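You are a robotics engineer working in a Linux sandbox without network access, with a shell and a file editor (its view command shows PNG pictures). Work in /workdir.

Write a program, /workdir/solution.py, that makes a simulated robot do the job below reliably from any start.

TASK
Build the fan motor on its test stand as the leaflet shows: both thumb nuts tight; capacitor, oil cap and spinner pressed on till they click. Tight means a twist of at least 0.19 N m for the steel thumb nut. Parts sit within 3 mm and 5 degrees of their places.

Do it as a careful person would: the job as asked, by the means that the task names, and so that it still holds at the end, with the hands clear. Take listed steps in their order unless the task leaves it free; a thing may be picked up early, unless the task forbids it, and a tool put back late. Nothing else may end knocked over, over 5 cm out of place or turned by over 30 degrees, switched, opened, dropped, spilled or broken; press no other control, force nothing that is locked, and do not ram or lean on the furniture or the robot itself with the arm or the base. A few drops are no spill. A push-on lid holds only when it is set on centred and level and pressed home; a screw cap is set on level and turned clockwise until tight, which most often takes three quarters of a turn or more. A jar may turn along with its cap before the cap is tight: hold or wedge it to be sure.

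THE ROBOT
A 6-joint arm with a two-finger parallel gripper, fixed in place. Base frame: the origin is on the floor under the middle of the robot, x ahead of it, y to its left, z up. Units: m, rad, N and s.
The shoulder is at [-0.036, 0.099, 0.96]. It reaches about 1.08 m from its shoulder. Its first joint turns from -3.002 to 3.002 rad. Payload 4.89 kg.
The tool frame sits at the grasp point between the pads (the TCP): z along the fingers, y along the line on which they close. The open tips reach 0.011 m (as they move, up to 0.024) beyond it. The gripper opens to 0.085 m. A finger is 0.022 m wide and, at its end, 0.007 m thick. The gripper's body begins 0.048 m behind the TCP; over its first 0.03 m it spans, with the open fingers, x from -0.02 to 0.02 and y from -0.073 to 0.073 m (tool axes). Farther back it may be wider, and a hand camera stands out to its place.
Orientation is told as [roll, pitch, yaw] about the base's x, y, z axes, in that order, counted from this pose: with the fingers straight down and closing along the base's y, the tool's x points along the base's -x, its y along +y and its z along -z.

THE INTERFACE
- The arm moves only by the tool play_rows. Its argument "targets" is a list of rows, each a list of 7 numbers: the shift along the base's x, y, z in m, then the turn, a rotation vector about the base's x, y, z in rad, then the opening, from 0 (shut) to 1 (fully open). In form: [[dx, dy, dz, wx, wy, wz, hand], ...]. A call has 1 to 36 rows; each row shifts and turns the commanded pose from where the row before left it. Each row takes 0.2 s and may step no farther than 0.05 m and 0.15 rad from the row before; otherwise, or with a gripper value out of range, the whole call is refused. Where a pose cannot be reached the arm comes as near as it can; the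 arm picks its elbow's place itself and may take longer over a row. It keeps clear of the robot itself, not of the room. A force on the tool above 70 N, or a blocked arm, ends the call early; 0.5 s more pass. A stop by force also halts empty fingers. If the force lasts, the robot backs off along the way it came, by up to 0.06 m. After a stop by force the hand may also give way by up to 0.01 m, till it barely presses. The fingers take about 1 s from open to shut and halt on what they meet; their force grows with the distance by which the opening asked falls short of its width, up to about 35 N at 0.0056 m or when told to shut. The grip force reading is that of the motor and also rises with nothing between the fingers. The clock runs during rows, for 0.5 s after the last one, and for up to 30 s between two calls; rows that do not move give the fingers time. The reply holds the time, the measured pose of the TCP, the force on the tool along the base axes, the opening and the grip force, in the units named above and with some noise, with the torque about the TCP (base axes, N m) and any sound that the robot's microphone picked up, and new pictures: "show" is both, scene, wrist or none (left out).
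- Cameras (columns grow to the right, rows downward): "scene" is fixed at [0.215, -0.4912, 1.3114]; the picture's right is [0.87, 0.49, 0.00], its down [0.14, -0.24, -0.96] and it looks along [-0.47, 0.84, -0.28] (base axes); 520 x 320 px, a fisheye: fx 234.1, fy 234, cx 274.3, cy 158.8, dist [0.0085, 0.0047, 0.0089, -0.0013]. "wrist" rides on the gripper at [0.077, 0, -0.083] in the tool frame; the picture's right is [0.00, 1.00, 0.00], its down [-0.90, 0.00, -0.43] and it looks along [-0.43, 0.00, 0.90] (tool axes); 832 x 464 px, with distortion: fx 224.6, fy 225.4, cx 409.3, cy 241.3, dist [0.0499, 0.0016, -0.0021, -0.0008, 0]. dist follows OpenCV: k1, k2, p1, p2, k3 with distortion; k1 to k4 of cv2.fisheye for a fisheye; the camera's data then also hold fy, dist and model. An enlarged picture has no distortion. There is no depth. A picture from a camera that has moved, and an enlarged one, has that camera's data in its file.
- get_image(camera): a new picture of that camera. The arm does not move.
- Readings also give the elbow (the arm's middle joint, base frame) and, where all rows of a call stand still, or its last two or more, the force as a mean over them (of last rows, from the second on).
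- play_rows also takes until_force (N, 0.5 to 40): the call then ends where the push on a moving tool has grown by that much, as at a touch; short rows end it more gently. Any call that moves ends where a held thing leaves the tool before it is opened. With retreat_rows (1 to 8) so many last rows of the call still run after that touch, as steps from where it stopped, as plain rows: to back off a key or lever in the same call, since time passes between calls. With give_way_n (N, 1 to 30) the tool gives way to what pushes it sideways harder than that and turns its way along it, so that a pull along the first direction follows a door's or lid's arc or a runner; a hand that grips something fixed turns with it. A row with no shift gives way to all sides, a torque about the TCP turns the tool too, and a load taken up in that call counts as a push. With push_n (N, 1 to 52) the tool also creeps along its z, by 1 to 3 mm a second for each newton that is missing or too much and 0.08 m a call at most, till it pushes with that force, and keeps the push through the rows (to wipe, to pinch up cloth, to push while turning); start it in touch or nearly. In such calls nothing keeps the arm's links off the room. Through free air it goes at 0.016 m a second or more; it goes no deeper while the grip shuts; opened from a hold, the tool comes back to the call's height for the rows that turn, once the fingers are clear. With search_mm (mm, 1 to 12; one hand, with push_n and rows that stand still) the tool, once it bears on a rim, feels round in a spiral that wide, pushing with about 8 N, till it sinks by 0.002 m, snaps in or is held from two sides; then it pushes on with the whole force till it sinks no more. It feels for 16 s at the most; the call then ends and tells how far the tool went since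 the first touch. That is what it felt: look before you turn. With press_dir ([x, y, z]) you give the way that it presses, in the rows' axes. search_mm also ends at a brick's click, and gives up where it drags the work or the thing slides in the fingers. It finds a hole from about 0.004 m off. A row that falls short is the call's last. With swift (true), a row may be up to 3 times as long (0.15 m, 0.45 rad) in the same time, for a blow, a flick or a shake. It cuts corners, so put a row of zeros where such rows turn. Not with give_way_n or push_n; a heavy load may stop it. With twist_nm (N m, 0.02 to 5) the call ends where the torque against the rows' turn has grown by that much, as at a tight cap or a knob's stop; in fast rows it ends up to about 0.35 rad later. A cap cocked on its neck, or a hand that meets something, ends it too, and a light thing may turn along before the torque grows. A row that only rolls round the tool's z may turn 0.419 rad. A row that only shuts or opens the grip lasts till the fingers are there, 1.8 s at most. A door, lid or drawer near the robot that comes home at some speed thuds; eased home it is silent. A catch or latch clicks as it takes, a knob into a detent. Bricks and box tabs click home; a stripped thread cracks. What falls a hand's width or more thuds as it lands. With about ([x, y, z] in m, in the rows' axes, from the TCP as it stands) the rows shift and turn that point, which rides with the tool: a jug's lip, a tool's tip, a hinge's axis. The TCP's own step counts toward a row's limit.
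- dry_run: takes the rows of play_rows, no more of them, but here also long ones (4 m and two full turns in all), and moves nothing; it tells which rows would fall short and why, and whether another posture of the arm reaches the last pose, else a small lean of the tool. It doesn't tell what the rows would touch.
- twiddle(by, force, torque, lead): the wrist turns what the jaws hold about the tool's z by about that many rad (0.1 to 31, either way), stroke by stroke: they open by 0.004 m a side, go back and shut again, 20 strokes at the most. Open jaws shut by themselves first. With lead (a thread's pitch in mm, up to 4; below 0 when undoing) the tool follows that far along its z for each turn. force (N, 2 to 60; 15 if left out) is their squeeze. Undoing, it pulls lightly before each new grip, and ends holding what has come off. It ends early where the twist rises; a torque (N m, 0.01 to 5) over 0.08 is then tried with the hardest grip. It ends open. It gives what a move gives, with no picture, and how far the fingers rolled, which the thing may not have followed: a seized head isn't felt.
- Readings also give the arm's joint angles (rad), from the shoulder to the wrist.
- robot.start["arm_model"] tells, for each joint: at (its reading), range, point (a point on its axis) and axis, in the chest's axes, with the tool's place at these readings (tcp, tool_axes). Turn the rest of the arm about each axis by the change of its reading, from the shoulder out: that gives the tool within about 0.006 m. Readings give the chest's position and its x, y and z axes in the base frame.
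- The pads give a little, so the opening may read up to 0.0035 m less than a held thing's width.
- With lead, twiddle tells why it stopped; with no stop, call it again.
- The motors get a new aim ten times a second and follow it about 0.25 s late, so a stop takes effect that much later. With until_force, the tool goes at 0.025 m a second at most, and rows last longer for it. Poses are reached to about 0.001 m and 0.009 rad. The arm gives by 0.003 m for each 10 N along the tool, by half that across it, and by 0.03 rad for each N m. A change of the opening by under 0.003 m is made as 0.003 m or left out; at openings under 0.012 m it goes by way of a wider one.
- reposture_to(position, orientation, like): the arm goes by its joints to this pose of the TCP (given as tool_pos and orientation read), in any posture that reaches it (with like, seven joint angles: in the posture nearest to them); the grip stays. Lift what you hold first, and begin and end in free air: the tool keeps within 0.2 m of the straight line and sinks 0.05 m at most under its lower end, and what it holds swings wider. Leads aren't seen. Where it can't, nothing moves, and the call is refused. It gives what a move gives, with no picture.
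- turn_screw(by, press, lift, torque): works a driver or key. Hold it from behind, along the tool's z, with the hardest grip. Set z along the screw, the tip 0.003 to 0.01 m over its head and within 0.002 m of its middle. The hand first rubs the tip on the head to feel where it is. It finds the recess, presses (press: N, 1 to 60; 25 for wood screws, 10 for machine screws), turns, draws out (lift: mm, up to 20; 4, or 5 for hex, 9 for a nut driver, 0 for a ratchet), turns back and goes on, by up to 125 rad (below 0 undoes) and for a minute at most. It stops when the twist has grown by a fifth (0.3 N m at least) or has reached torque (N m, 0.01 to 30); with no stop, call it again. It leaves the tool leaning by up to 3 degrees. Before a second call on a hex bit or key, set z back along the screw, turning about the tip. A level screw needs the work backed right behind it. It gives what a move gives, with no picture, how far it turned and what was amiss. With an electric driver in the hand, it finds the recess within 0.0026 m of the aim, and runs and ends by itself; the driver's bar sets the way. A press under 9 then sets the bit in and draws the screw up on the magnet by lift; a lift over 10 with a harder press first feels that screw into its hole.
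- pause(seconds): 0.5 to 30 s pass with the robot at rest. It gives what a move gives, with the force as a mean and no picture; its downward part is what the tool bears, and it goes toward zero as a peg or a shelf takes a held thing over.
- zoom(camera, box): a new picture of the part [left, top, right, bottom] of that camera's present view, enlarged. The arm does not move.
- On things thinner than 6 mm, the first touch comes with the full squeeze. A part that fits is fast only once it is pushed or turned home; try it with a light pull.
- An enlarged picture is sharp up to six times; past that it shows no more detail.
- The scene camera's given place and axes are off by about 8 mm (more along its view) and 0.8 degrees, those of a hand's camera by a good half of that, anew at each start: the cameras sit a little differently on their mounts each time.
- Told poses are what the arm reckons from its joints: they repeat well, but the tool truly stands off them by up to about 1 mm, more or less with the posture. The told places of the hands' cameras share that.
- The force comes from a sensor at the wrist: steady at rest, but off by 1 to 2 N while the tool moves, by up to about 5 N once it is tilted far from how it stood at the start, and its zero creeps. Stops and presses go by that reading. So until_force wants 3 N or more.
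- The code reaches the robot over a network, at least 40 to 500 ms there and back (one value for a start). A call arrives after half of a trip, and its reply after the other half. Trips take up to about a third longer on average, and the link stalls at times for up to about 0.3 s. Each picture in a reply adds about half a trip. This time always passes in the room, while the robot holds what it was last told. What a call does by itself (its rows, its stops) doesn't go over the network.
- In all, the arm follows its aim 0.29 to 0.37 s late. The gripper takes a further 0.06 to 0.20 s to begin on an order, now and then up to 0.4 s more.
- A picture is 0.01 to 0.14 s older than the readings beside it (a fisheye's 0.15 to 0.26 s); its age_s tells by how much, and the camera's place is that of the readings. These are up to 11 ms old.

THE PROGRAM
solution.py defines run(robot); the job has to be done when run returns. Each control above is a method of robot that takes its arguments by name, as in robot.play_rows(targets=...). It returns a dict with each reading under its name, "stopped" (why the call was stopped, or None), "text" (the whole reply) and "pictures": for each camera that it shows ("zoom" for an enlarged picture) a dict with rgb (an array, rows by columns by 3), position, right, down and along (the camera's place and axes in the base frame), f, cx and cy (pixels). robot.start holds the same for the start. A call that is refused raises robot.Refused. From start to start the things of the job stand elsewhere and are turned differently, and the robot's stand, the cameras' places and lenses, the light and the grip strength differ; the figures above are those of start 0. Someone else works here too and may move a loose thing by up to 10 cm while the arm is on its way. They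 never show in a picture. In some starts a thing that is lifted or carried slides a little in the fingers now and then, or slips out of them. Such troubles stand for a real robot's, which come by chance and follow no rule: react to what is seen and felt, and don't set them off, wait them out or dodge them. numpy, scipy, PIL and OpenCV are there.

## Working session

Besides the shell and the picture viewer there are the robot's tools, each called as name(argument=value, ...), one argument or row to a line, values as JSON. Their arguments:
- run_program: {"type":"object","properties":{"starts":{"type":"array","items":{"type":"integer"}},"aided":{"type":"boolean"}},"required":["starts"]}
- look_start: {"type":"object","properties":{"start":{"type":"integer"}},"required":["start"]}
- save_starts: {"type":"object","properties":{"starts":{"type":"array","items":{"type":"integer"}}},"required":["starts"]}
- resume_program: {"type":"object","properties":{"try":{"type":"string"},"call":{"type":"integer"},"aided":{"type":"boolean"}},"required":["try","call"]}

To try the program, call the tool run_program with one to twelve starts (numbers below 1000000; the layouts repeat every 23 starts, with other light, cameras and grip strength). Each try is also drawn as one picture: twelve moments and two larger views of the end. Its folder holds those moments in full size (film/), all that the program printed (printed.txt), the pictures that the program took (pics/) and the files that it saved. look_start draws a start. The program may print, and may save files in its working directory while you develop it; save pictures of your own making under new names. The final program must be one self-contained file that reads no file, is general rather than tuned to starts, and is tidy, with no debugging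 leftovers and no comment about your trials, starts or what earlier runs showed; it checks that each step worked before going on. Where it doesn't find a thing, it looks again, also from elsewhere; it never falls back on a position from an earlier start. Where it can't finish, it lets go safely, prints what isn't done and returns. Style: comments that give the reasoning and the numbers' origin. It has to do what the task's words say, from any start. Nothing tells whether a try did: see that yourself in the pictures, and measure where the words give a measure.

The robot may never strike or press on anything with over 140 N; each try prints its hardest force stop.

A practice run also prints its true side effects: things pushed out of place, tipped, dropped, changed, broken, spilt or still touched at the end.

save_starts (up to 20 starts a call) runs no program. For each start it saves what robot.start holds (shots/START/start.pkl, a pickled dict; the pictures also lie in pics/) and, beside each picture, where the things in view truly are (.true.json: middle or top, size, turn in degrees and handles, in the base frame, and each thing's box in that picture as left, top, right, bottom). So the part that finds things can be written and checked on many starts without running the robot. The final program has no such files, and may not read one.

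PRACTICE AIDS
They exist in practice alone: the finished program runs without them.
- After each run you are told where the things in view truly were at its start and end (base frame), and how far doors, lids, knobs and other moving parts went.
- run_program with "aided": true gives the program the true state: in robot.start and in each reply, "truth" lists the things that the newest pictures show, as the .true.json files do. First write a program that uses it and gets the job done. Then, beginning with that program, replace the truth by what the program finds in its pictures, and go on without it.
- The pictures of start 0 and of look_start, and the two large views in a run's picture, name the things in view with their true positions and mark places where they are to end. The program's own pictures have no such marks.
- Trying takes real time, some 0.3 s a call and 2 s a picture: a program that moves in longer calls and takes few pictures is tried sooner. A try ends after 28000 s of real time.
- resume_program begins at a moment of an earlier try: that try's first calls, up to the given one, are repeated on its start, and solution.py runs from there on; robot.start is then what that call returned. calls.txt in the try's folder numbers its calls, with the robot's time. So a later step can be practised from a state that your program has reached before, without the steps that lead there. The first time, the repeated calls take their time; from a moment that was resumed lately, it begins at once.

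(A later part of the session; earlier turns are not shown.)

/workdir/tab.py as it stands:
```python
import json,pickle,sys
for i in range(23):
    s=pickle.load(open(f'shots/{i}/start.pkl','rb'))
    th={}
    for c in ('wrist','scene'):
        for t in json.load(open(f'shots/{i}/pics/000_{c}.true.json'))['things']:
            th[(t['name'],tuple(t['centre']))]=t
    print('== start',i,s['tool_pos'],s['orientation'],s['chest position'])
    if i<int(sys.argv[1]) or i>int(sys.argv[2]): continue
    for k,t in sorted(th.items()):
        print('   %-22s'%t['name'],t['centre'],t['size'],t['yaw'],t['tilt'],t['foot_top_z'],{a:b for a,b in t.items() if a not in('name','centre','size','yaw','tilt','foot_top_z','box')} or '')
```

```bash
cd /workdir && python3 tab.py 5 22 | grep -v "felt ring" | awk '{$1=$1};1' | sed -E 's/\[0\.[0-9]+, 0\.[0-9]+, 0\.[0-9]+\] (-?[0-9]+\.0) /\1 /' | cut -c1-90 | tail -n +6
```

```text
== start 5 [0.5359, 0.2044, 1.1462] [0.0, -0.002, 0.0] [0.0001, 0.0, 0.9602]
black oil cap [0.721, 0.363, 0.777] 13.0 0 [0.769, 0.786]
cage rotor [0.581, 0.602, 0.82] -103.0 0 [0.76, 0.88]
motor test stand [0.486, 0.491, 0.812] -38.0 0 [0.76, 0.864]
red rear bracket [0.377, 0.623, 0.786] 137.0 18 [0.769, 0.804]
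rubber mount [0.227, 0.62, 0.776] -136.0 0 [0.769, 0.783]
rubber mount [0.51, 0.672, 0.768] 60.0 90 [0.757, 0.78]
silver front bracket [0.45, 0.755, 0.774] 131.0 54 [0.751, 0.796]
sleeve bearing [0.259, 0.577, 0.776] -114.0 0 [0.769, 0.783]
sleeve bearing [0.303, 0.797, 0.776] -163.0 0 [0.769, 0.783]
steel thumb nut [0.627, 0.343, 0.778] -96.0 0 [0.769, 0.788]
steel thumb nut [0.72, 0.223, 0.778] -45.0 0 [0.769, 0.788]
teal fan blade [0.833, 0.28, 0.781] 45.0 10 [0.754, 0.808]
wound stator [0.431, 0.664, 0.785] -47.0 0 [0.769, 0.801]
yellow spacer [0.635, 0.492, 0.765] -158.0 0 [0.76, 0.771]
== start 6 [0.2609, 0.4137, 1.0527] [0.0, 0.0, 0.002] [0.0001, -0.0001, 0.9598]
black oil cap [0.601, 0.208, 0.775] 79.0 24 [0.757, 0.792]
cage rotor [0.561, 0.548, 0.778] -146.0 91 [0.754, 0.803]
motor test stand [0.524, 0.575, 0.812] -137.0 0 [0.76, 0.864]
red rear bracket [0.355, 0.635, 0.785] 84.0 12 [0.765, 0.805]
rubber mount [0.198, 0.665, 0.776] -45.0 0 [0.769, 0.783]
rubber mount [0.259, 0.616, 0.776] 125.0 0 [0.769, 0.783]
silver front bracket [0.275, 0.792, 0.782] -45.0 0 [0.769, 0.796]
sleeve bearing [0.305, 0.54, 0.767] 100.0 0 [0.76, 0.774]
sleeve bearing [0.314, 0.687, 0.776] 57.0 0 [0.769, 0.783]
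steel thumb nut [0.487, 0.388, 0.77] 79.0 3 [0.759, 0.78]
steel thumb nut [0.574, 0.28, 0.778] 144.0 0 [0.769, 0.788]
teal fan blade [0.764, 0.416, 0.783] -156.0 0 [0.769, 0.797]
wound stator [0.426, 0.728, 0.785] 153.0 0 [0.769, 0.801]
yellow spacer [0.546, 0.456, 0.766] 46.0 90 [0.757, 0.776]
== start 7 [0.0777, 0.5219, 1.1324] [0.002, 0.002, 0.0] [-0.0001, -0.0, 0.96]
black oil cap [0.563, 0.45, 0.777] 120.0 0 [0.769, 0.786]
cage rotor [0.666, 0.673, 0.829] -11.0 0 [0.769, 0.889]
motor test stand [0.452, 0.684, 0.812] 13.0 0 [0.76, 0.864]
red rear bracket [0.308, 0.788, 0.788] -45.0 0 [0.776, 0.8]
rubber mount [0.156, 0.849, 0.776] -45.0 0 [0.769, 0.783]
rubber mount [0.39, 0.931, 0.776] -139.0 0 [0.769, 0.783]
silver front bracket [0.28, 0.976, 0.782] -88.0 0 [0.769, 0.796]
sleeve bearing [0.257, 0.738, 0.776] 141.0 0 [0.769, 0.783]
sleeve bearing [0.283, 0.721, 0.776] -45.0 0 [0.769, 0.783]
steel thumb nut [0.522, 0.57, 0.773] 45.0 90 [0.755, 0.79]
steel thumb nut [0.684, 0.361, 0.778] -46.0 0 [0.769, 0.788]
teal fan blade [0.817, 0.475, 0.781] -73.0 10 [0.75, 0.812]
wound stator [0.374, 0.838, 0.785] 161.0 0 [0.769, 0.801]
yellow spacer [0.619, 0.57, 0.774] 39.0 0 [0.769, 0.78]
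== start 8 [0.507, 0.3372, 1.0856] [0.002, -0.002, 0.0] [0.0, 0.0002, 0.96]
black oil cap [0.75, 0.224, 0.777] -84.0 0 [0.769, 0.786]
cage rotor [0.73, 0.433, 0.82] 43.0 0 [0.76, 0.88]
motor test stand [0.612, 0.554, 0.812] -43.0 0 [0.76, 0.864]
red rear bracket [0.46, 0.557, 0.78] 129.0 11 [0.76, 0.801]
rubber mount [0.283, 0.708, 0.776] 83.0 0 [0.769, 0.783]
rubber mount [0.343, 0.678, 0.776] -180.0 0 [0.769, 0.783]
silver front bracket [0.42, 0.765, 0.782] 132.0 0 [0.769, 0.796]
sleeve bearing [0.477, 0.786, 0.776] 98.0 0 [0.769, 0.783]
sleeve bearing [0.529, 0.822, 0.768] 136.0 90 [0.758, 0.777]
steel thumb nut [0.561, 0.437, 0.769] 29.0 0 [0.76, 0.779]
steel thumb nut [0.757, 0.329, 0.778] 59.0 0 [0.769, 0.788]
teal fan blade [0.87, 0.285, 0.783] 48.0 0 [0.769, 0.797]
wound stator [0.515, 0.69, 0.785] -43.0 0 [0.769, 0.801]
yellow spacer [0.705, 0.626, 0.765] 98.0 0 [0.76, 0.771]
== start 9 [0.3914, 0.279, 1.1207] [0.0, 0.002, 0.002] [-0.0, 0.0001, 0.9602]
black oil cap [0.587, 0.328, 0.777] 103.0 0 [0.769, 0.786]
cage rotor [0.576, 0.607, 0.798] 49.0 61 [0.75, 0.847]
motor test stand [0.495, 0.636, 0.812] -45.0 0 [0.76, 0.864]
red rear bracket [0.339, 0.684, 0.784] -80.0 12 [0.763, 0.805]
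rubber mount [0.151, 0.761, 0.776] 130.0 0 [0.769, 0.783]
rubber mount [0.192, 0.765, 0.776] -53.0 0 [0.769, 0.783]
silver front bracket [0.276, 0.863, 0.782] -45.0 0 [0.769, 0.796]
sleeve bearing [0.266, 0.634, 0.776] 21.0 0 [0.769, 0.783]
sleeve bearing [0.452, 0.752, 0.767] 83.0 0 [0.76, 0.774]
steel thumb nut [0.557, 0.415, 0.778] 35.0 0 [0.769, 0.788]
steel thumb nut [0.686, 0.61, 0.772] -44.0 90 [0.757, 0.787]
teal fan blade [0.736, 0.469, 0.783] 127.0 1 [0.768, 0.798]
wound stator [0.378, 0.788, 0.785] -45.0 0 [0.769, 0.801]
yellow spacer [0.587, 0.495, 0.774] -45.0 0 [0.769, 0.78]
== start 10 [0.1116, 0.5114, 1.0917] [-0.002, 0.001, 0.0] [-0.0, 0.0, 0.96]
black oil cap [0.726, 0.342, 0.777] -72.0 0 [0.769, 0.786]
cage rotor [0.617, 0.479, 0.82] -161.0 0 [0.76, 0.88]
cream spinner [0.735, 0.24, 0.779] 47.0 0 [0.769, 0.789]
motor test stand [0.508, 0.533, 0.812] -141.0 0 [0.76, 0.864]
red rear bracket [0.378, 0.647, 0.788] -45.0 0 [0.776, 0.8]
rubber mount [0.238, 0.67, 0.776] -132.0 0 [0.769, 0.783]
rubber mount [0.398, 0.561, 0.767] 170.0 0 [0.76, 0.774]
silver front bracket [0.374, 0.76, 0.782] 83.0 0 [0.769, 0.796]
sleeve bearing [0.281, 0.661, 0.776] -51.0 0 [0.769, 0.783]
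sleeve bearing [0.31, 0.597, 0.776] -114.0 0 [0.769, 0.783]
steel thumb nut [0.605, 0.326, 0.778] 26.0 0 [0.769, 0.788]
steel thumb nut [0.788, 0.311, 0.778] -11.0 0 [0.769, 0.788]
teal fan blade [0.842, 0.429, 0.783] -131.0 0 [0.769, 0.797]
wound stator [0.489, 0.711, 0.785] 71.0 0 [0.769, 0.801]
== start 11 [0.524, 0.0878, 1.1202] [0.0, 0.0, -0.001] [0.0001, -0.0001, 0.96]
black oil cap [0.72, 0.324, 0.777] -23.0 0 [0.769, 0.786]
cage rotor [0.816, 0.645, 0.777] 23.0 94 [0.75, 0.803]
motor test stand [0.684, 0.627, 0.812] -145.0 0 [0.76, 0.864]
red rear bracket [0.494, 0.578, 0.776] -136.0 15 [0.76, 0.792]
rubber mount [0.314, 0.728, 0.776] -156.0 0 [0.769, 0.783]
rubber mount [0.367, 0.689, 0.776] 20.0 0 [0.769, 0.783]
silver front bracket [0.452, 0.827, 0.782] -45.0 0 [0.769, 0.796]
sleeve bearing [0.425, 0.668, 0.776] 7.0 0 [0.769, 0.783]
sleeve bearing [0.429, 0.616, 0.776] -66.0 0 [0.769, 0.783]
steel thumb nut [0.751, 0.413, 0.778] -71.0 0 [0.769, 0.788]
steel thumb nut [0.796, 0.38, 0.778] -8.0 0 [0.769, 0.788]
teal fan blade [0.987, 0.376, 0.783] -81.0 0 [0.769, 0.797]
wound stator [0.567, 0.744, 0.785] 55.0 0 [0.769, 0.801]
yellow spacer [0.8, 0.465, 0.774] -160.0 0 [0.769, 0.78]
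== start 12 [0.2553, 0.4233, 1.0806] [0.0, 0.0, 0.0] [-0.0001, 0.0001, 0.9601]
black oil cap [0.717, 0.297, 0.777] -23.0 0 [0.769, 0.786]
cage rotor [0.804, 0.599, 0.777] 141.0 94 [0.75, 0.803]
motor test stand [0.526, 0.509, 0.812] 32.0 0 [0.76, 0.864]
red rear bracket [0.403, 0.623, 0.787] 146.0 12 [0.765, 0.808]
rubber mount [0.398, 0.746, 0.776] 162.0 0 [0.769, 0.783]
rubber mount [0.544, 0.72, 0.77] 115.0 29 [0.759, 0.782]
silver front bracket [0.352, 0.848, 0.779] -63.0 7 [0.76, 0.798]
sleeve bearing [0.335, 0.594, 0.776] -66.0 0 [0.769, 0.783]
sleeve bearing [0.371, 0.544, 0.767] -157.0 0 [0.76, 0.774]
steel thumb nut [0.639, 0.389, 0.778] -35.0 0 [0.769, 0.788]
steel thumb nut [0.798, 0.25, 0.77] -32.0 3 [0.76, 0.78]
teal fan blade [0.832, 0.425, 0.783] 125.0 0 [0.768, 0.798]
wound stator [0.465, 0.692, 0.785] 36.0 0 [0.769, 0.801]
yellow spacer [0.667, 0.506, 0.766] 48.0 90 [0.757, 0.776]
== start 13 [0.0568, 0.4404, 1.0466] [0.0, 0.0, 0.0] [0.0, 0.0003, 0.9601]
black oil cap [0.662, 0.151, 0.777] 179.0 0 [0.769, 0.786]
cage rotor [0.748, 0.428, 0.829] -146.0 0 [0.769, 0.889]
motor test stand [0.593, 0.51, 0.812] -146.0 0 [0.76, 0.864]
red rear bracket [0.419, 0.54, 0.782] 11.0 12 [0.763, 0.802]
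rubber mount [0.332, 0.507, 0.776] -158.0 0 [0.769, 0.783]
rubber mount [0.354, 0.477, 0.776] 119.0 0 [0.769, 0.783]
silver front bracket [0.346, 0.721, 0.782] -45.0 0 [0.769, 0.796]
sleeve bearing [0.392, 0.81, 0.768] -44.0 90 [0.758, 0.777]
sleeve bearing [0.523, 0.617, 0.767] -15.0 0 [0.76, 0.774]
steel thumb nut [0.589, 0.308, 0.778] -122.0 0 [0.769, 0.788]
steel thumb nut [0.703, 0.222, 0.778] -116.0 0 [0.769, 0.788]
teal fan blade [0.841, 0.253, 0.783] 142.0 1 [0.767, 0.8]
wound stator [0.449, 0.647, 0.785] -45.0 0 [0.769, 0.801]
yellow spacer [0.636, 0.412, 0.765] -15.0 0 [0.76, 0.771]
== start 14 [0.1223, 0.6316, 1.0465] [0.0, 0.0, 0.0] [0.0, 0.0, 0.96]
black oil cap [0.811, 0.194, 0.775] -92.0 26 [0.757, 0.793]
cage rotor [0.721, 0.555, 0.777] -156.0 94 [0.745, 0.808]
cream spinner [0.781, 0.312, 0.779] -142.0 0 [0.769, 0.789]
motor test stand [0.605, 0.546, 0.812] -133.0 0 [0.76, 0.864]
red rear bracket [0.434, 0.632, 0.787] 104.0 10 [0.769, 0.806]
rubber mount [0.262, 0.672, 0.776] -45.0 0 [0.769, 0.783]
rubber mount [0.307, 0.641, 0.776] -57.0 0 [0.769, 0.783]
silver front bracket [0.382, 0.757, 0.782] -45.0 0 [0.769, 0.796]
sleeve bearing [0.327, 0.582, 0.776] -116.0 0 [0.769, 0.783]
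sleeve bearing [0.419, 0.55, 0.776] -25.0 0 [0.769, 0.783]
steel thumb nut [0.558, 0.367, 0.769] -148.0 0 [0.76, 0.779]
steel thumb nut [0.668, 0.256, 0.778] 119.0 0 [0.769, 0.788]
teal fan blade [0.883, 0.351, 0.783] 48.0 0 [0.769, 0.797]
wound stator [0.506, 0.711, 0.785] 114.0 0 [0.769, 0.801]
== start 15 [0.2608, 0.4506, 1.0675] [0.0, 0.0, 0.002] [0.0001, 0.0001, 0.9601]
black oil cap [0.737, 0.401, 0.777] -113.0 0 [0.769, 0.786]
cage rotor [0.648, 0.555, 0.82] -18.0 0 [0.76, 0.88]
motor test stand [0.542, 0.621, 0.812] -139.0 0 [0.76, 0.864]
red rear bracket [0.258, 0.717, 0.783] 175.0 16 [0.76, 0.806]
rubber mount [0.402, 0.757, 0.776] -96.0 0 [0.769, 0.783]
rubber mount [0.481, 0.709, 0.767] 149.0 0 [0.76, 0.774]
silver front bracket [0.324, 0.884, 0.779] 146.0 7 [0.76, 0.798]
sleeve bearing [0.229, 0.79, 0.776] -116.0 0 [0.769, 0.783]
sleeve bearing [0.385, 0.801, 0.776] 87.0 0 [0.769, 0.783]
steel thumb nut [0.632, 0.477, 0.778] -77.0 0 [0.769, 0.788]
steel thumb nut [0.752, 0.322, 0.778] -156.0 0 [0.769, 0.788]
teal fan blade [0.817, 0.484, 0.783] 46.0 1 [0.768, 0.799]
wound stator [0.454, 0.853, 0.785] -37.0 0 [0.769, 0.801]
yellow spacer [0.707, 0.635, 0.765] 178.0 0 [0.76, 0.771]
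== start 16 [-0.0292, 0.4398, 1.1027] [0.002, 0.0, -0.002] [0.0, -0.0002, 0.9601]
black oil cap [0.616, 0.405, 0.777] 145.0 0 [0.769, 0.786]
cage rotor [0.753, 0.712, 0.777] 136.0 94 [0.75, 0.803]
cream spinner [0.696, 0.436, 0.779] 29.0 0 [0.769, 0.789]
motor test stand [0.532, 0.729, 0.812] 47.0 0 [0.76, 0.864]
red rear bracket [0.343, 0.753, 0.788] -45.0 0 [0.776, 0.8]
rubber mount [0.238, 0.793, 0.776] -96.0 0 [0.769, 0.783]
silver front bracket [0.311, 0.898, 0.782] -45.0 0 [0.769, 0.796]
sleeve bearing [0.201, 0.778, 0.776] 26.0 0 [0.769, 0.783]
sleeve bearing [0.259, 0.891, 0.776] 125.0 0 [0.769, 0.783]
steel thumb nut [0.489, 0.508, 0.769] 78.0 0 [0.76, 0.779]
steel thumb nut [0.726, 0.377, 0.778] -65.0 0 [0.769, 0.788]
teal fan blade [0.775, 0.53, 0.783] -135.0 0 [0.769, 0.797]
wound stator [0.394, 0.824, 0.785] 29.0 0 [0.769, 0.801]
yellow spacer [0.622, 0.572, 0.774] 122.0 0 [0.769, 0.78]
== start 17 [0.0602, 0.6, 1.0532] [0.002, 0.0, 0.0] [-0.0001, 0.0, 0.96]
black oil cap [0.673, 0.245, 0.777] -105.0 0 [0.769, 0.786]
blue run capacitor [0.35, 0.789, 0.782] -50.0 90 [0.769, 0.795]
cage rotor [0.669, 0.481, 0.833] 141.0 4 [0.771, 0.894]
motor test stand [0.54, 0.557, 0.812] 180.0 0 [0.76, 0.864]
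red rear bracket [0.322, 0.613, 0.788] -47.0 0 [0.776, 0.8]
rubber mount [0.191, 0.672, 0.776] -45.0 0 [0.769, 0.783]
rubber mount [0.198, 0.616, 0.768] 136.0 90 [0.757, 0.78]
silver front bracket [0.311, 0.757, 0.782] -45.0 0 [0.769, 0.796]
sleeve bearing [0.384, 0.75, 0.776] -120.0 0 [0.769, 0.783]
sleeve bearing [0.417, 0.492, 0.767] -120.0 0 [0.76, 0.774]
stator board [0.325, 0.679, 0.769] -45.0 0 [0.76, 0.779]
teal fan blade [0.791, 0.396, 0.783] -73.0 0 [0.769, 0.797]
wound stator [0.415, 0.661, 0.785] 26.0 0 [0.769, 0.801]
yellow spacer [0.625, 0.439, 0.774] 26.0 0 [0.769, 0.78]
== start 18 [0.4404, 0.4575, 1.0749] [0.0, 0.0, 0.0] [-0.0001, -0.0001, 0.9599]
black oil cap [0.579, 0.302, 0.775] -159.0 26 [0.758, 0.792]
blue run capacitor [0.323, 0.89, 0.782] -31.0 90 [0.769, 0.795]
cage rotor [0.64, 0.548, 0.832] -45.0 0 [0.772, 0.892]
cream spinner [0.688, 0.524, 0.779] 84.0 0 [0.769, 0.789]
motor test stand [0.527, 0.653, 0.812] -74.0 0 [0.76, 0.864]
red rear bracket [0.307, 0.718, 0.788] -45.0 0 [0.776, 0.8]
silver front bracket [0.275, 0.863, 0.782] -45.0 0 [0.769, 0.796]
sleeve bearing [0.297, 0.61, 0.767] 164.0 0 [0.76, 0.774]
sleeve bearing [0.335, 0.637, 0.767] -165.0 0 [0.76, 0.774]
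steel thumb nut [0.541, 0.44, 0.778] -114.0 0 [0.769, 0.788]
steel thumb nut [0.809, 0.476, 0.77] 111.0 4 [0.759, 0.78]
teal fan blade [0.749, 0.363, 0.783] -146.0 0 [0.769, 0.797]
wound stator [0.42, 0.841, 0.784] 125.0 18 [0.757, 0.81]
yellow spacer [0.614, 0.491, 0.774] 62.0 0 [0.769, 0.78]
== start 19 [0.3605, 0.3533, 1.1292] [0.0, 0.0, 0.002] [-0.0001, -0.0001, 0.96]
black oil cap [0.673, 0.328, 0.777] -46.0 0 [0.769, 0.786]
cage rotor [0.655, 0.517, 0.829] -159.0 0 [0.769, 0.889]
cream spinner [0.831, 0.276, 0.771] 73.0 90 [0.756, 0.786]
motor test stand [0.584, 0.667, 0.812] 53.0 0 [0.76, 0.864]
red rear bracket [0.462, 0.734, 0.781] -18.0 0 [0.769, 0.793]
rubber mount [0.228, 0.76, 0.776] -60.0 0 [0.769, 0.783]
rubber mount [0.269, 0.735, 0.776] -45.0 0 [0.769, 0.783]
silver front bracket [0.396, 0.947, 0.773] 126.0 0 [0.76, 0.787]
sleeve bearing [0.395, 0.63, 0.767] -170.0 0 [0.76, 0.774]
sleeve bearing [0.552, 0.786, 0.767] 1.0 0 [0.76, 0.774]
steel thumb nut [0.543, 0.483, 0.769] 121.0 0 [0.76, 0.779]
steel thumb nut [0.655, 0.395, 0.778] 124.0 0 [0.769, 0.788]
teal fan blade [0.859, 0.44, 0.783] -14.0 0 [0.769, 0.797]
wound stator [0.385, 0.824, 0.785] 149.0 0 [0.769, 0.801]
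== start 20 [0.299, 0.5132, 1.1121] [0.0, 0.0, 0.0] [-0.0, 0.0, 0.9601]
cage rotor [0.484, 0.563, 0.778] -132.0 91 [0.755, 0.802]
cream spinner [0.566, 0.381, 0.779] 100.0 0 [0.769, 0.789]
motor test stand [0.482, 0.626, 0.812] -138.0 0 [0.76, 0.864]
red rear bracket [0.327, 0.641, 0.779] 55.0 18 [0.76, 0.798]
rubber mount [0.118, 0.74, 0.776] -45.0 0 [0.769, 0.783]
rubber mount [0.286, 0.695, 0.776] -47.0 0 [0.769, 0.783]
silver front bracket [0.238, 0.825, 0.782] -45.0 0 [0.769, 0.796]
sleeve bearing [0.214, 0.69, 0.776] -128.0 0 [0.769, 0.783]
sleeve bearing [0.392, 0.803, 0.767] 117.0 0 [0.76, 0.774]
steel thumb nut [0.441, 0.453, 0.769] -162.0 0 [0.76, 0.779]
steel thumb nut [0.542, 0.332, 0.778] 155.0 0 [0.769, 0.788]
teal fan blade [0.748, 0.349, 0.783] -17.0 10 [0.752, 0.814]
wound stator [0.341, 0.751, 0.785] -45.0 0 [0.769, 0.801]
yellow spacer [0.575, 0.447, 0.774] 83.0 0 [0.769, 0.78]
== start 21 [0.3385, 0.4469, 1.1396] [0.0, -0.002, 0.0] [0.0001, -0.0001, 0.9598]
black oil cap [0.669, 0.281, 0.775] -147.0 24 [0.759, 0.791]
cage rotor [0.612, 0.619, 0.778] 45.0 91 [0.755, 0.802]
motor test stand [0.551, 0.609, 0.812] -115.0 0 [0.76, 0.864]
red rear bracket [0.401, 0.683, 0.784] 129.0 12 [0.763, 0.805]
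rubber mount [0.221, 0.787, 0.776] -48.0 0 [0.769, 0.783]
rubber mount [0.313, 0.738, 0.776] -120.0 0 [0.769, 0.783]
silver front bracket [0.369, 0.865, 0.782] -48.0 0 [0.769, 0.796]
sleeve bearing [0.349, 0.816, 0.776] -92.0 0 [0.769, 0.783]
sleeve bearing [0.377, 0.777, 0.776] 27.0 0 [0.769, 0.783]
steel thumb nut [0.609, 0.484, 0.778] -105.0 0 [0.769, 0.788]
steel thumb nut [0.721, 0.498, 0.778] 42.0 0 [0.769, 0.788]
teal fan blade [0.867, 0.404, 0.783] -20.0 0 [0.769, 0.797]
wound stator [0.479, 0.763, 0.785] 67.0 0 [0.769, 0.801]
yellow spacer [0.744, 0.588, 0.774] -176.0 0 [0.769, 0.78]
== start 22 [0.1693, 0.4221, 1.1438] [0.0, 0.0, 0.0] [-0.0, 0.0001, 0.9599]
black oil cap [0.582, 0.334, 0.777] 166.0 0 [0.769, 0.786]
cage rotor [0.687, 0.51, 0.829] -35.0 0 [0.769, 0.889]
motor test stand [0.499, 0.602, 0.812] 33.0 0 [0.76, 0.864]
red rear bracket [0.339, 0.665, 0.786] 158.0 10 [0.769, 0.804]
rubber mount [0.179, 0.68, 0.776] 136.0 0 [0.769, 0.783]
rubber mount [0.2, 0.631, 0.776] 6.0 0 [0.769, 0.783]
silver front bracket [0.276, 0.792, 0.782] -45.0 0 [0.769, 0.796]
sleeve bearing [0.23, 0.779, 0.776] 60.0 0 [0.769, 0.783]
sleeve bearing [0.239, 0.656, 0.776] 82.0 0 [0.769, 0.783]
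steel thumb nut [0.506, 0.302, 0.77] -39.0 4 [0.76, 0.78]
steel thumb nut [0.661, 0.276, 0.778] -75.0 0 [0.769, 0.788]
teal fan blade [0.813, 0.403, 0.782] -7.0 7 [0.755, 0.809]
wound stator [0.411, 0.715, 0.785] 121.0 0 [0.769, 0.801]
yellow spacer [0.554, 0.489, 0.765] 132.0 0 [0.76, 0.771]
```

```bash
mkdir -p /workdir/dev && cd /workdir && cat > dev/base.py <<'E'
import numpy as np, cv2, pickle
from scipy.spatial.transform import Rotation as Rot
R0 = np.diag([-1.0, 1.0, -1.0])
def rpy(o): return Rot.from_euler('xyz', o).as_matrix() @ R0
def rz(a): return Rot.from_euler('z', a).as_matrix()
class Arm:
    def __init__(s, robot):
        s.r = robot; s.last = robot.start
        s.p = np.array(robot.start['tool_pos'], float); s.R = rpy(robot.start['orientation']); s.hand = 1.0
    def go(s, p=None, R=None, hand=None, step=0.045, rstep=0.14, **kw):
        p = s.p if p is None else np.array(p, float); R = s.R if R is None else R
        hand = s.hand if hand is None else hand
        d = p - s.p; w = Rot.from_matrix(R @ s.R.T).as_rotvec()
        n = max(1, int(np.ceil(max(np.linalg.norm(d)/step, np.linalg.norm(w)/rstep))))
        rows = [[*map(float, d/n), *map(float, w/n), hand]]*n
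        while rows:
            s.last = s.r.play_rows(targets=rows[:36], **kw); rows = rows[36:]
        s.p, s.R, s.hand = p, R, hand
        return s.last
E
cat dev/base.py > solution.py && cat >> solution.py <<'E'
def run(robot):
    a = Arm(robot)
    print(robot.start.get('truth'))
    R = rz(np.radians(45)) @ R0
    r = a.go([0.45, 0.50, 1.15], R, show='both')
    print(r['text']); print(r.keys())
    r = a.go([0.55, 0.60, 1.10], Rot.from_rotvec(np.radians(-25)*np.array([-0.7071,0.7071,0])).as_matrix()@R, show='wrist')
    print(r['text'])
    z = robot.zoom(camera='wrist', box=[200, 50, 632, 350])
    print(z['text']); print({k:(v if k!='rgb' else v.shape) for k,v in z['pictures']['zoom'].items()})
    print(z.keys())
E
```

```text
(no output)
```

run_program(
  starts=[0],
  aided=true,
)

```text
start 0: the program ran to its end; ended at 5 s after 3 calls; force stops 0; side effects: none; picture: runs/004_start0/film.png
truly, at the start (base frame, m): motor test stand middle [0.527, 0.601, 0.812], turned -145.0 degrees; rubber mount middle [0.34, 0.737, 0.776], turned 136.0 degrees; rubber mount middle [0.421, 0.739, 0.776], turned -68.0 degrees; red rear bracket middle [0.449, 0.682, 0.777], turned 49.0 degrees; sleeve bearing middle [0.375, 0.724, 0.776], turned 66.0 degrees; felt ring middle [0.272, 0.819, 0.778], turned -40.0 degrees; sleeve bearing middle [0.395, 0.766, 0.776], turned 77.0 degrees; felt ring middle [0.318, 0.78, 0.778], turned -40.0 degrees; wound stator middle [0.451, 0.798, 0.785], turned -40.0 degrees; cage rotor middle [0.689, 0.514, 0.833], turned 150.0 degrees; yellow spacer middle [0.666, 0.636, 0.765], turned -127.0 degrees; silver front bracket middle [0.343, 0.863, 0.782], turned -40.0 degrees; teal fan blade middle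 [0.818, 0.371, 0.783], turned 90.0 degrees; steel thumb nut middle [0.582, 0.378, 0.778], turned -174.0 degrees; steel thumb nut middle [0.649, 0.478, 0.778], turned -42.0 degrees; black oil cap middle [0.665, 0.294, 0.777], turned 104.0 degrees
truly, at the end (base frame, m): motor test stand middle [0.527, 0.601, 0.812], turned -145.0 degrees; rubber mount middle [0.34, 0.737, 0.776], turned 136.0 degrees; rubber mount middle [0.421, 0.739, 0.776], turned -68.0 degrees; red rear bracket middle [0.449, 0.682, 0.777], turned 49.0 degrees; sleeve bearing middle [0.375, 0.724, 0.776], turned 66.0 degrees; felt ring middle [0.272, 0.819, 0.778], turned -40.0 degrees; sleeve bearing middle [0.395, 0.766, 0.776], turned 77.0 degrees; felt ring middle [0.318, 0.78, 0.778], turned -40.0 degrees; wound stator middle [0.451, 0.798, 0.785], turned -40.0 degrees; cage rotor middle [0.689, 0.514, 0.833], turned 150.0 degrees; yellow spacer middle [0.666, 0.636, 0.765], turned -127.0 degrees; silver front bracket middle [0.343, 0.863, 0.782], turned -40.0 degrees; teal fan blade middle [0.818, 0.371, 0.783], turned 90.0 degrees; steel thumb nut middle [0.582, 0.378, 0.778], turned -174.0 degrees; steel thumb nut middle [0.649, 0.478, 0.778], turned -42.0 degrees; black oil cap middle [0.665, 0.294, 0.777], turned 104.0 degrees
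, 'centre': [0.689, 0.514, 0.833], 'size': [0.039, 0.039, 0.12], 'yaw': 150.0, 'tilt': 3, 'foot_top_z': [0.771, 0.894]}, {'name': 'yellow spacer', 'centre': [0.666, 0.636, 0.765], 'size': [0.014, 0.014, 0.011], 'yaw': -127.0, 'tilt': 0, 'foot_top_z': [0.76, 0.771]}, {'name': 'silver front bracket', 'centre': [0.343, 0.863, 0.782], 'size': [0.088, 0.036, 0.027], 'yaw': -40.0, 'tilt': 0, 'foot_top_z': [0.769, 0.796]}, {'name': 'teal fan blade', 'centre': [0.818, 0.371, 0.783], 'size': [0.15, 0.15, 0.028], 'yaw': 90.0, 'tilt': 1, 'foot_top_z': [0.767, 0.799]}, {'name': 'steel thumb nut', 'centre': [0.582, 0.378, 0.778], 'size': [0.025, 0.025, 0.019], 'yaw': -174.0, 'tilt': 0, 'foot_top_z': [0.769, 0.788]}, {'name': 'steel thumb nut', 'centre': [0.649, 0.478, 0.778], 'size': [0.025, 0.025, 0.019], 'yaw': -42.0, 'tilt': 0, 'foot_top_z': [0.769, 0.788]}, {'name': 'black oil cap', 'centre': [0.665, 0.294, 0.777], 'size': [0.034, 0.034, 0.017], 'yaw': 104.0, 'tilt': 0, 'foot_top_z': [0.769, 0.786]}]
clock: 2.1
tool_pos: [0.4493, 0.4998, 1.1496]
orientation: [0.0, 0.005, 0.789]
force: [0.9, -0.6, -0.4]
wrist_torque: [0.08, 0.11, 0.01]
width: 0.0852
finger_force: 0.2
joint angles: [0.696, 0.309, 0.0, 1.192, 1.496, 1.571, -0.093]
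elbow: [0.155, 0.0881, 1.365]
joints allow a turn about the tool's z of: [3.142, -2.967]
chest position: [0.0001, -0.0, 0.9601]
chest axes: [[1.0, 0.0, 0.0], [0.0, 1.0, 0.0], [0.0, 0.0, 1.0]]
dict_keys(['stopped', 'text', 'clock', 'tool_pos', 'orientation', 'force', 'wrist_torque', 'width', 'finger_force', 'joint angles', 'elbow', "joints allow a turn about the tool's z of", 'chest position', 'chest axes', 'truth', 'pictures'])
clock: 4.1
tool_pos: [0.5497, 0.5994, 1.0993]
orientation: [0.002, -0.433, 0.785]
force: [-0.1, 0.3, 0.6]
wrist_torque: [-0.08, -0.01, -0.02]
width: 0.0852
finger_force: 0.1
joint angles: [0.7, 0.443, 0.0, 1.299, 2.173, 1.532, -0.079]
elbow: [0.1949, 0.1231, 1.3441]
joints allow a turn about the tool's z of: [3.142, -2.967]
chest position: [0.0001, -0.0, 0.9601]
chest axes: [[1.0, 0.0, 0.0], [0.0, 1.0, 0.0], [0.0, 0.0, 1.0]]
1.58 times; it has an f, cx and cy of its own
{'position': array([0.4756, 0.526 , 1.1427]), 'right': array([-0.7085,  0.7057,  0.0044]), 'down': array([0.4526, 0.4496, 0.7701]), 'along': array([ 0.5416,  0.5475, -0.6379]), 'f': 355.9, 'cx': 405.9, 'cy': 290.5, 'age_s': 0.044, 'rgb': (461, 832, 3)}
dict_keys(['stopped', 'text', '1.58 times; it has an f, cx and cy of its own', 'truth', 'pictures'])
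```

```bash
cd /workdir && ls -R runs/004_start0; cat runs/004_start0/calls.txt
```

```text
runs/004_start0:
calls.txt
film
film.png
pics
printed.txt
solution.py

runs/004_start0/film:
00_0s.png
01_0s.png
02_0s.png
03_2s.png
04_2s.png
05_2s.png
06_2s.png
07_2s.png
08_2s.png
09_5s.png
10_5s.png
11_5s.png

runs/004_start0/pics:
000_scene.json
000_scene.png
000_wrist.json
000_wrist.png
001_scene.json
001_scene.png
001_wrist.json
001_wrist.png
002_wrist.json
002_wrist.png
003_zoom.json
003_zoom.png
1 2.1 s play_rows
2 4.1 s play_rows
3 4.5 s zoom
```

View /workdir/runs/004_start0/film.png

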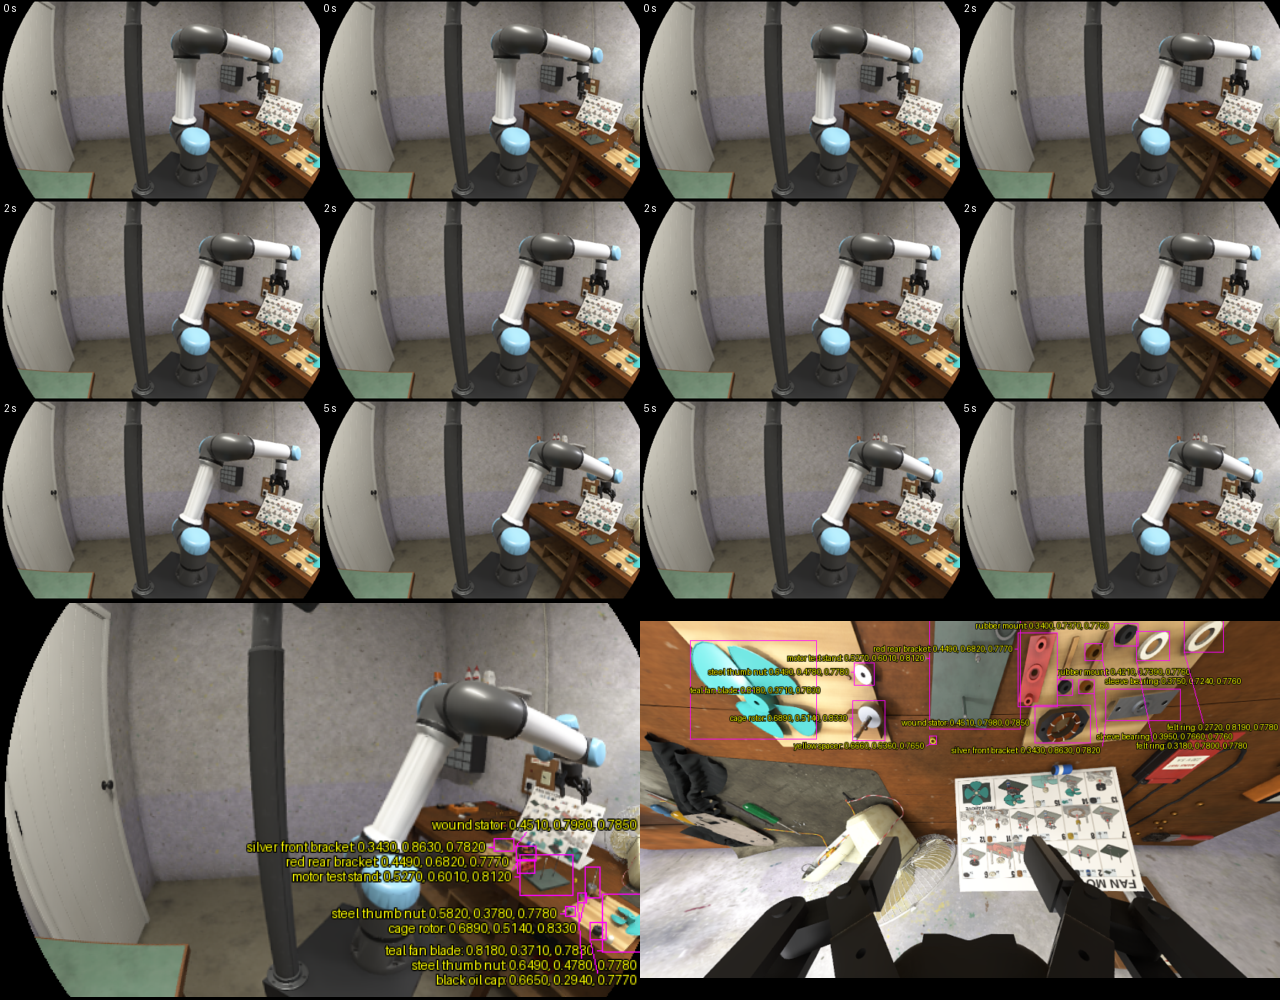

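View /workdir/runs/004_start0/pics/003_zoom.png

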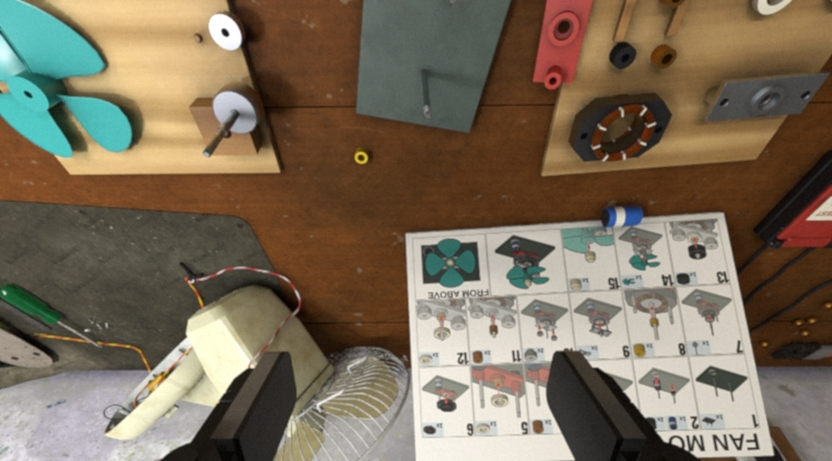

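View /workdir/runs/004_start0/pics/001_wrist.png

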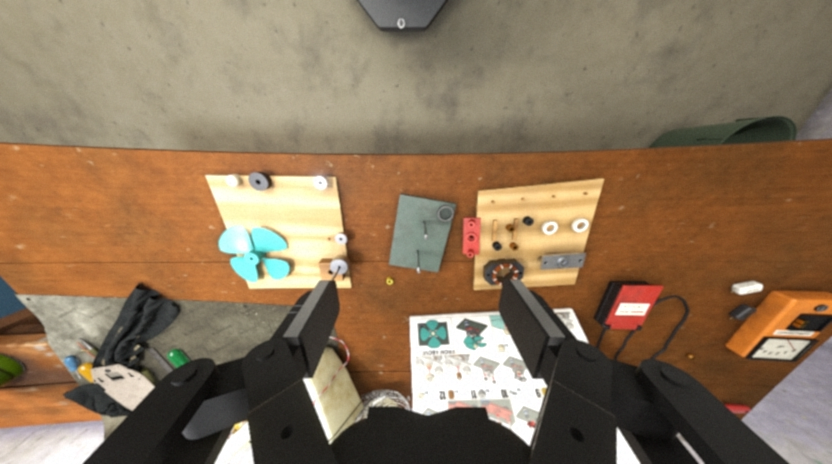

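```bash
cd /workdir && cat dev/base.py > solution.py && cat >> solution.py <<'E'
def run(robot):
    a = Arm(robot)
    R = rz(np.radians(45)) @ R0
    r = a.go([0.45, 0.50, 1.15], R)
    r = a.go([0.50, 0.72, 1.12], Rot.from_rotvec(np.radians(-50)*np.array([-0.7071,0.7071,0])).as_matrix()@R, show='wrist')
    print(r['text'])
    z = robot.zoom(camera='wrist', box=[250, 50, 580, 280])
E
```

```text
(no output)
```

run_program(
  starts=[0],
)

```text
start 0: the program ran to its end; ended at 5 s after 3 calls; force stops 0; side effects: none; picture: runs/005_start0/film.png
truly, at the start (base frame, m): motor test stand middle [0.527, 0.601, 0.812], turned -145.0 degrees; rubber mount middle [0.34, 0.737, 0.776], turned 136.0 degrees; rubber mount middle [0.421, 0.739, 0.776], turned -68.0 degrees; red rear bracket middle [0.449, 0.682, 0.777], turned 49.0 degrees; sleeve bearing middle [0.375, 0.724, 0.776], turned 66.0 degrees; felt ring middle [0.272, 0.819, 0.778], turned -40.0 degrees; sleeve bearing middle [0.395, 0.766, 0.776], turned 77.0 degrees; felt ring middle [0.318, 0.78, 0.778], turned -40.0 degrees; wound stator middle [0.451, 0.798, 0.785], turned -40.0 degrees; cage rotor middle [0.689, 0.514, 0.833], turned 150.0 degrees; yellow spacer middle [0.666, 0.636, 0.765], turned -127.0 degrees; silver front bracket middle [0.343, 0.863, 0.782], turned -40.0 degrees; teal fan blade middle [0.818, 0.371, 0.783], turned 90.0 degrees; steel thumb nut middle [0.582, 0.378, 0.778], turned -174.0 degrees; steel thumb nut middle [0.649, 0.478, 0.778], turned -42.0 degrees; black oil cap middle [0.665, 0.294, 0.777], turned 104.0 degrees
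truly, at the end (base frame, m): motor test stand middle [0.527, 0.601, 0.812], turned -145.0 degrees; red rear bracket middle [0.449, 0.682, 0.777], turned 49.0 degrees; wound stator middle [0.451, 0.798, 0.785], turned -40.0 degrees; cage rotor middle [0.689, 0.514, 0.833], turned 150.0 degrees; silver front bracket middle [0.343, 0.863, 0.782], turned -40.0 degrees; teal fan blade middle [0.818, 0.371, 0.783], turned 90.0 degrees; steel thumb nut middle [0.582, 0.378, 0.778], turned -174.0 degrees; steel thumb nut middle [0.649, 0.478, 0.778], turned -42.0 degrees; black oil cap middle [0.665, 0.294, 0.777], turned 104.0 degrees; cream spinner middle [0.701, 0.259, 0.779], turned -155.0 degrees; blue run capacitor middle [0.492, 0.929, 0.773], turned -131.0 degrees; leaflet middle [0.618, 0.964, 0.893], turned -41.0 degrees; stator board middle [0.363, 0.787, 0.769], turned -40.0 degrees; upper loop-side guard clip middle [0.889, 0.785, 1.06], turned to 80.0 degrees (shut 0.0, open 80.0)
truly, parts that move: upper loop-side guard clip turns from 0 (shut) to 80 (open) degrees: 80 at the start, 80 to 80 on the way, 80 at the end
clock: 4.3
tool_pos: [0.4989, 0.7197, 1.1198]
orientation: [0.0, -0.866, 0.783]
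force: [-2.2, -0.4, 1.9]
wrist_torque: [-0.16, -0.05, -0.13]
width: 0.0852
finger_force: 0.1
joint angles: [0.887, 0.532, 0.0, 1.365, 2.761, 1.648, 0.066]
elbow: [0.1909, 0.1711, 1.3259]
joints allow a turn about the tool's z of: [2.967, -2.967]
chest position: [0.0001, -0.0, 0.9601]
chest axes: [[1.0, 0.0, 0.0], [0.0, 1.0, 0.0], [0.0, 0.0, 1.0]]
```

```bash
cd /workdir && ls runs/005_start0/pics; python3 -c "
import cv2
a=cv2.imread('runs/005_start0/pics/001_wrist.png');b=cv2.imread('runs/005_start0/pics/002_zoom.png')
print(a.shape,b.shape)
import numpy as np
cv2.imwrite('pics/v.png',np.vstack([a[::-1,::-1],cv2.resize(b[::-1,::-1],(832,int(832*b.shape[0]/b.shape[1])))]))"
```

```text
000_scene.json
000_scene.png
000_wrist.json
000_wrist.png
002_wrist.json
002_wrist.png
003_zoom.json
003_zoom.png[ WARN:0@0.022] global loadsave.cpp:275 findDecoder imread_('runs/005_start0/pics/001_wrist.png'): can't open/read file: check file path/integrity
[ WARN:0@0.023] global loadsave.cpp:275 findDecoder imread_('runs/005_start0/pics/002_zoom.png'): can't open/read file: check file path/integrity
Traceback (most recent call last):
  File "<string>", line 4, in <module>
    print(a.shape,b.shape)
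          ^^^^^^^
AttributeError: 'NoneType' object has no attribute 'shape'
```

View /workdir/pics/v.png

```text
The path /workdir/pics/v.png does not exist. Please provide a valid path.
```

```bash
cd /workdir && python3 -c "
import cv2
a=cv2.imread('runs/005_start0/pics/002_wrist.png');b=cv2.imread('runs/005_start0/pics/003_zoom.png')
print(a.shape,b.shape)
import numpy as np
cv2.imwrite('pics/v.png',np.vstack([a[::-1,::-1],cv2.resize(b[::-1,::-1],(832,int(832*b.shape[0]/b.shape[1])))]))"
```

```text
(464, 832, 3) (461, 832, 3)
```

View /workdir/pics/v.png

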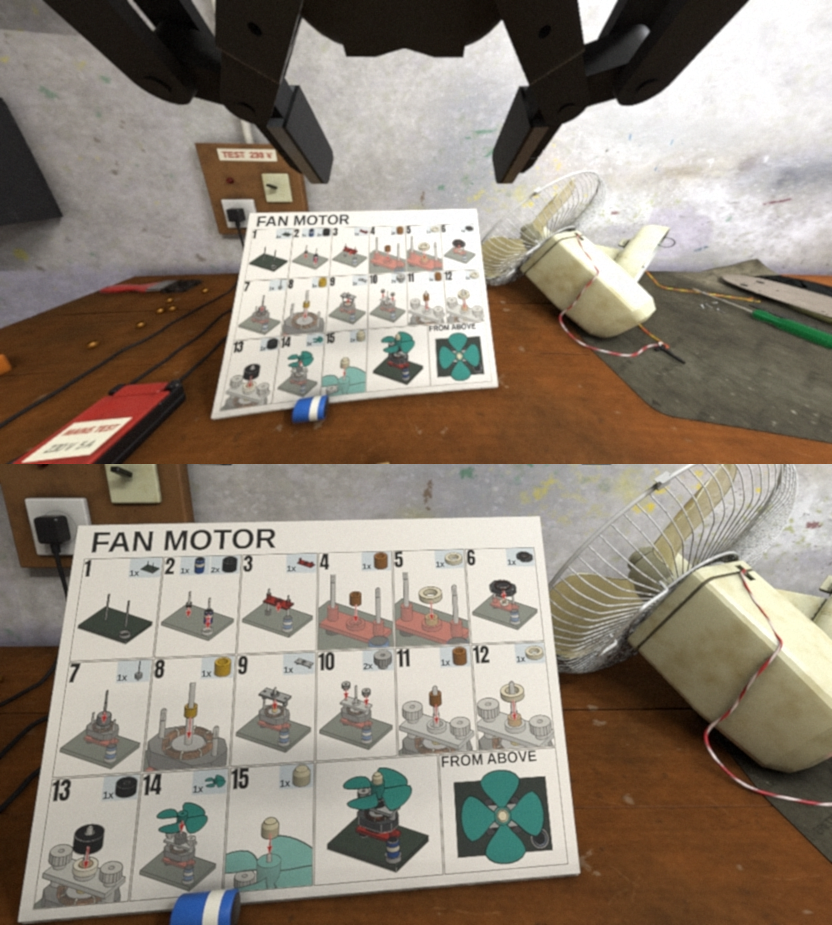

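```bash
cd /workdir && cat dev/base.py > solution.py && cat >> solution.py <<'E'
def run(robot):
    a = Arm(robot)
    R = rz(np.radians(45)) @ R0
    r = a.go([0.45, 0.50, 1.15], R)
    r = a.go([0.545, 0.835, 1.07], rz(np.radians(4))@Rot.from_rotvec(np.radians(-40)*np.array([-0.7071,0.7071,0])).as_matrix()@R, show='wrist')
    print(r['text'])
    for y in (0, 90, 180, 270):
        for x in (190, 330, 470):
            z = robot.zoom(camera='wrist', box=[x, y, x+180, y+100])
E
```

```text
(no output)
```

run_program(
  starts=[0],
)

```text
start 0: the program ran to its end; ended at 10 s after 14 calls; force stops 0; side effects: none; picture: runs/006_start0/film.png
truly, at the start (base frame, m): motor test stand middle [0.527, 0.601, 0.812], turned -145.0 degrees; rubber mount middle [0.34, 0.737, 0.776], turned 136.0 degrees; rubber mount middle [0.421, 0.739, 0.776], turned -68.0 degrees; red rear bracket middle [0.449, 0.682, 0.777], turned 49.0 degrees; sleeve bearing middle [0.375, 0.724, 0.776], turned 66.0 degrees; felt ring middle [0.272, 0.819, 0.778], turned -40.0 degrees; sleeve bearing middle [0.395, 0.766, 0.776], turned 77.0 degrees; felt ring middle [0.318, 0.78, 0.778], turned -40.0 degrees; wound stator middle [0.451, 0.798, 0.785], turned -40.0 degrees; cage rotor middle [0.689, 0.514, 0.833], turned 150.0 degrees; yellow spacer middle [0.666, 0.636, 0.765], turned -127.0 degrees; silver front bracket middle [0.343, 0.863, 0.782], turned -40.0 degrees; teal fan blade middle [0.818, 0.371, 0.783], turned 90.0 degrees; steel thumb nut middle [0.582, 0.378, 0.778], turned -174.0 degrees; steel thumb nut middle [0.649, 0.478, 0.778], turned -42.0 degrees; black oil cap middle [0.665, 0.294, 0.777], turned 104.0 degrees
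truly, at the end (base frame, m): motor test stand middle [0.527, 0.601, 0.812], turned -145.0 degrees; red rear bracket middle [0.449, 0.682, 0.777], turned 49.0 degrees; wound stator middle [0.451, 0.798, 0.785], turned -40.0 degrees; cage rotor middle [0.689, 0.514, 0.833], turned 150.0 degrees; silver front bracket middle [0.343, 0.863, 0.782], turned -40.0 degrees; teal fan blade middle [0.818, 0.371, 0.783], turned 90.0 degrees; steel thumb nut middle [0.582, 0.378, 0.778], turned -174.0 degrees; steel thumb nut middle [0.649, 0.478, 0.778], turned -42.0 degrees; black oil cap middle [0.665, 0.294, 0.777], turned 104.0 degrees; cream spinner middle [0.701, 0.259, 0.779], turned -155.0 degrees; blue run capacitor middle [0.492, 0.929, 0.773], turned -131.0 degrees; leaflet middle [0.618, 0.964, 0.893], turned -41.0 degrees; upper loop-side guard clip middle [0.889, 0.785, 1.06], turned to 80.0 degrees (shut 0.0, open 80.0); stator board middle [0.363, 0.787, 0.769], turned -40.0 degrees; test block lid middle [0.299, 1.077, 0.79], turned to -0.0 degrees (shut 0.0, open 100.0)
truly, parts that move: upper loop-side guard clip turns from 0 (shut) to 80 (open) degrees: 80 at the start, 80 to 80 on the way, 80 at the end; test block lid turns from 0 (shut) to 100 (open) degrees: -0 at the start, -0 to -0 on the way, -0 at the end
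clock: 4.5
tool_pos: [0.5448, 0.8352, 1.0697]
orientation: [-0.002, -0.696, 0.857]
force: [-1.7, 0.4, 1.2]
wrist_torque: [-0.16, -0.12, -0.14]
width: 0.0852
finger_force: 0.1
joint angles: [0.915, 0.908, 0.0, 0.738, 2.342, 1.609, 0.044]
elbow: [0.2589, 0.2701, 1.2209]
joints allow a turn about the tool's z of: [2.967, -2.967]
chest position: [0.0001, 0.0001, 0.9601]
chest axes: [[1.0, 0.0001, 0.0], [-0.0001, 1.0, -0.0001], [0.0, 0.0001, 1.0]]
```

```bash
cd /workdir && python3 -c "
import cv2,json,glob
import numpy as np
fs=sorted(glob.glob('runs/006_start0/pics/*zoom.png'))
F=900
W,H=1700,1500
out=np.zeros((H,W,3),np.uint8)
for f in fs:
    j=json.load(open(f[:-3]+'json')); im=cv2.imread(f); 
    s=F/j['f']
    M=np.array([[s,0,850-s*j['cx']],[0,s,1050-s*j['cy']]])
    w=cv2.warpAffine(im,M,(W,H),flags=cv2.INTER_CUBIC); m=cv2.warpAffine(np.ones(im.shape[:2],np.uint8),M,(W,H),flags=cv2.INTER_NEAREST)
    m=cv2.erode(m,np.ones((5,5)))>0
    out[m]=w[m]
print(j)
cv2.imwrite('pics/v.png',out[::-1,::-1])"
```

```text
{'position': [0.4712, 0.7511, 1.0837], 'right': [-0.7571, 0.6533, 0.0018], 'down': [0.2721, 0.3129, 0.91], 'along': [0.5939, 0.6894, -0.4146], 'f': 1049.7, 'cx': -258.6, 'cy': -129.5, 'age_s': 0.023}
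```

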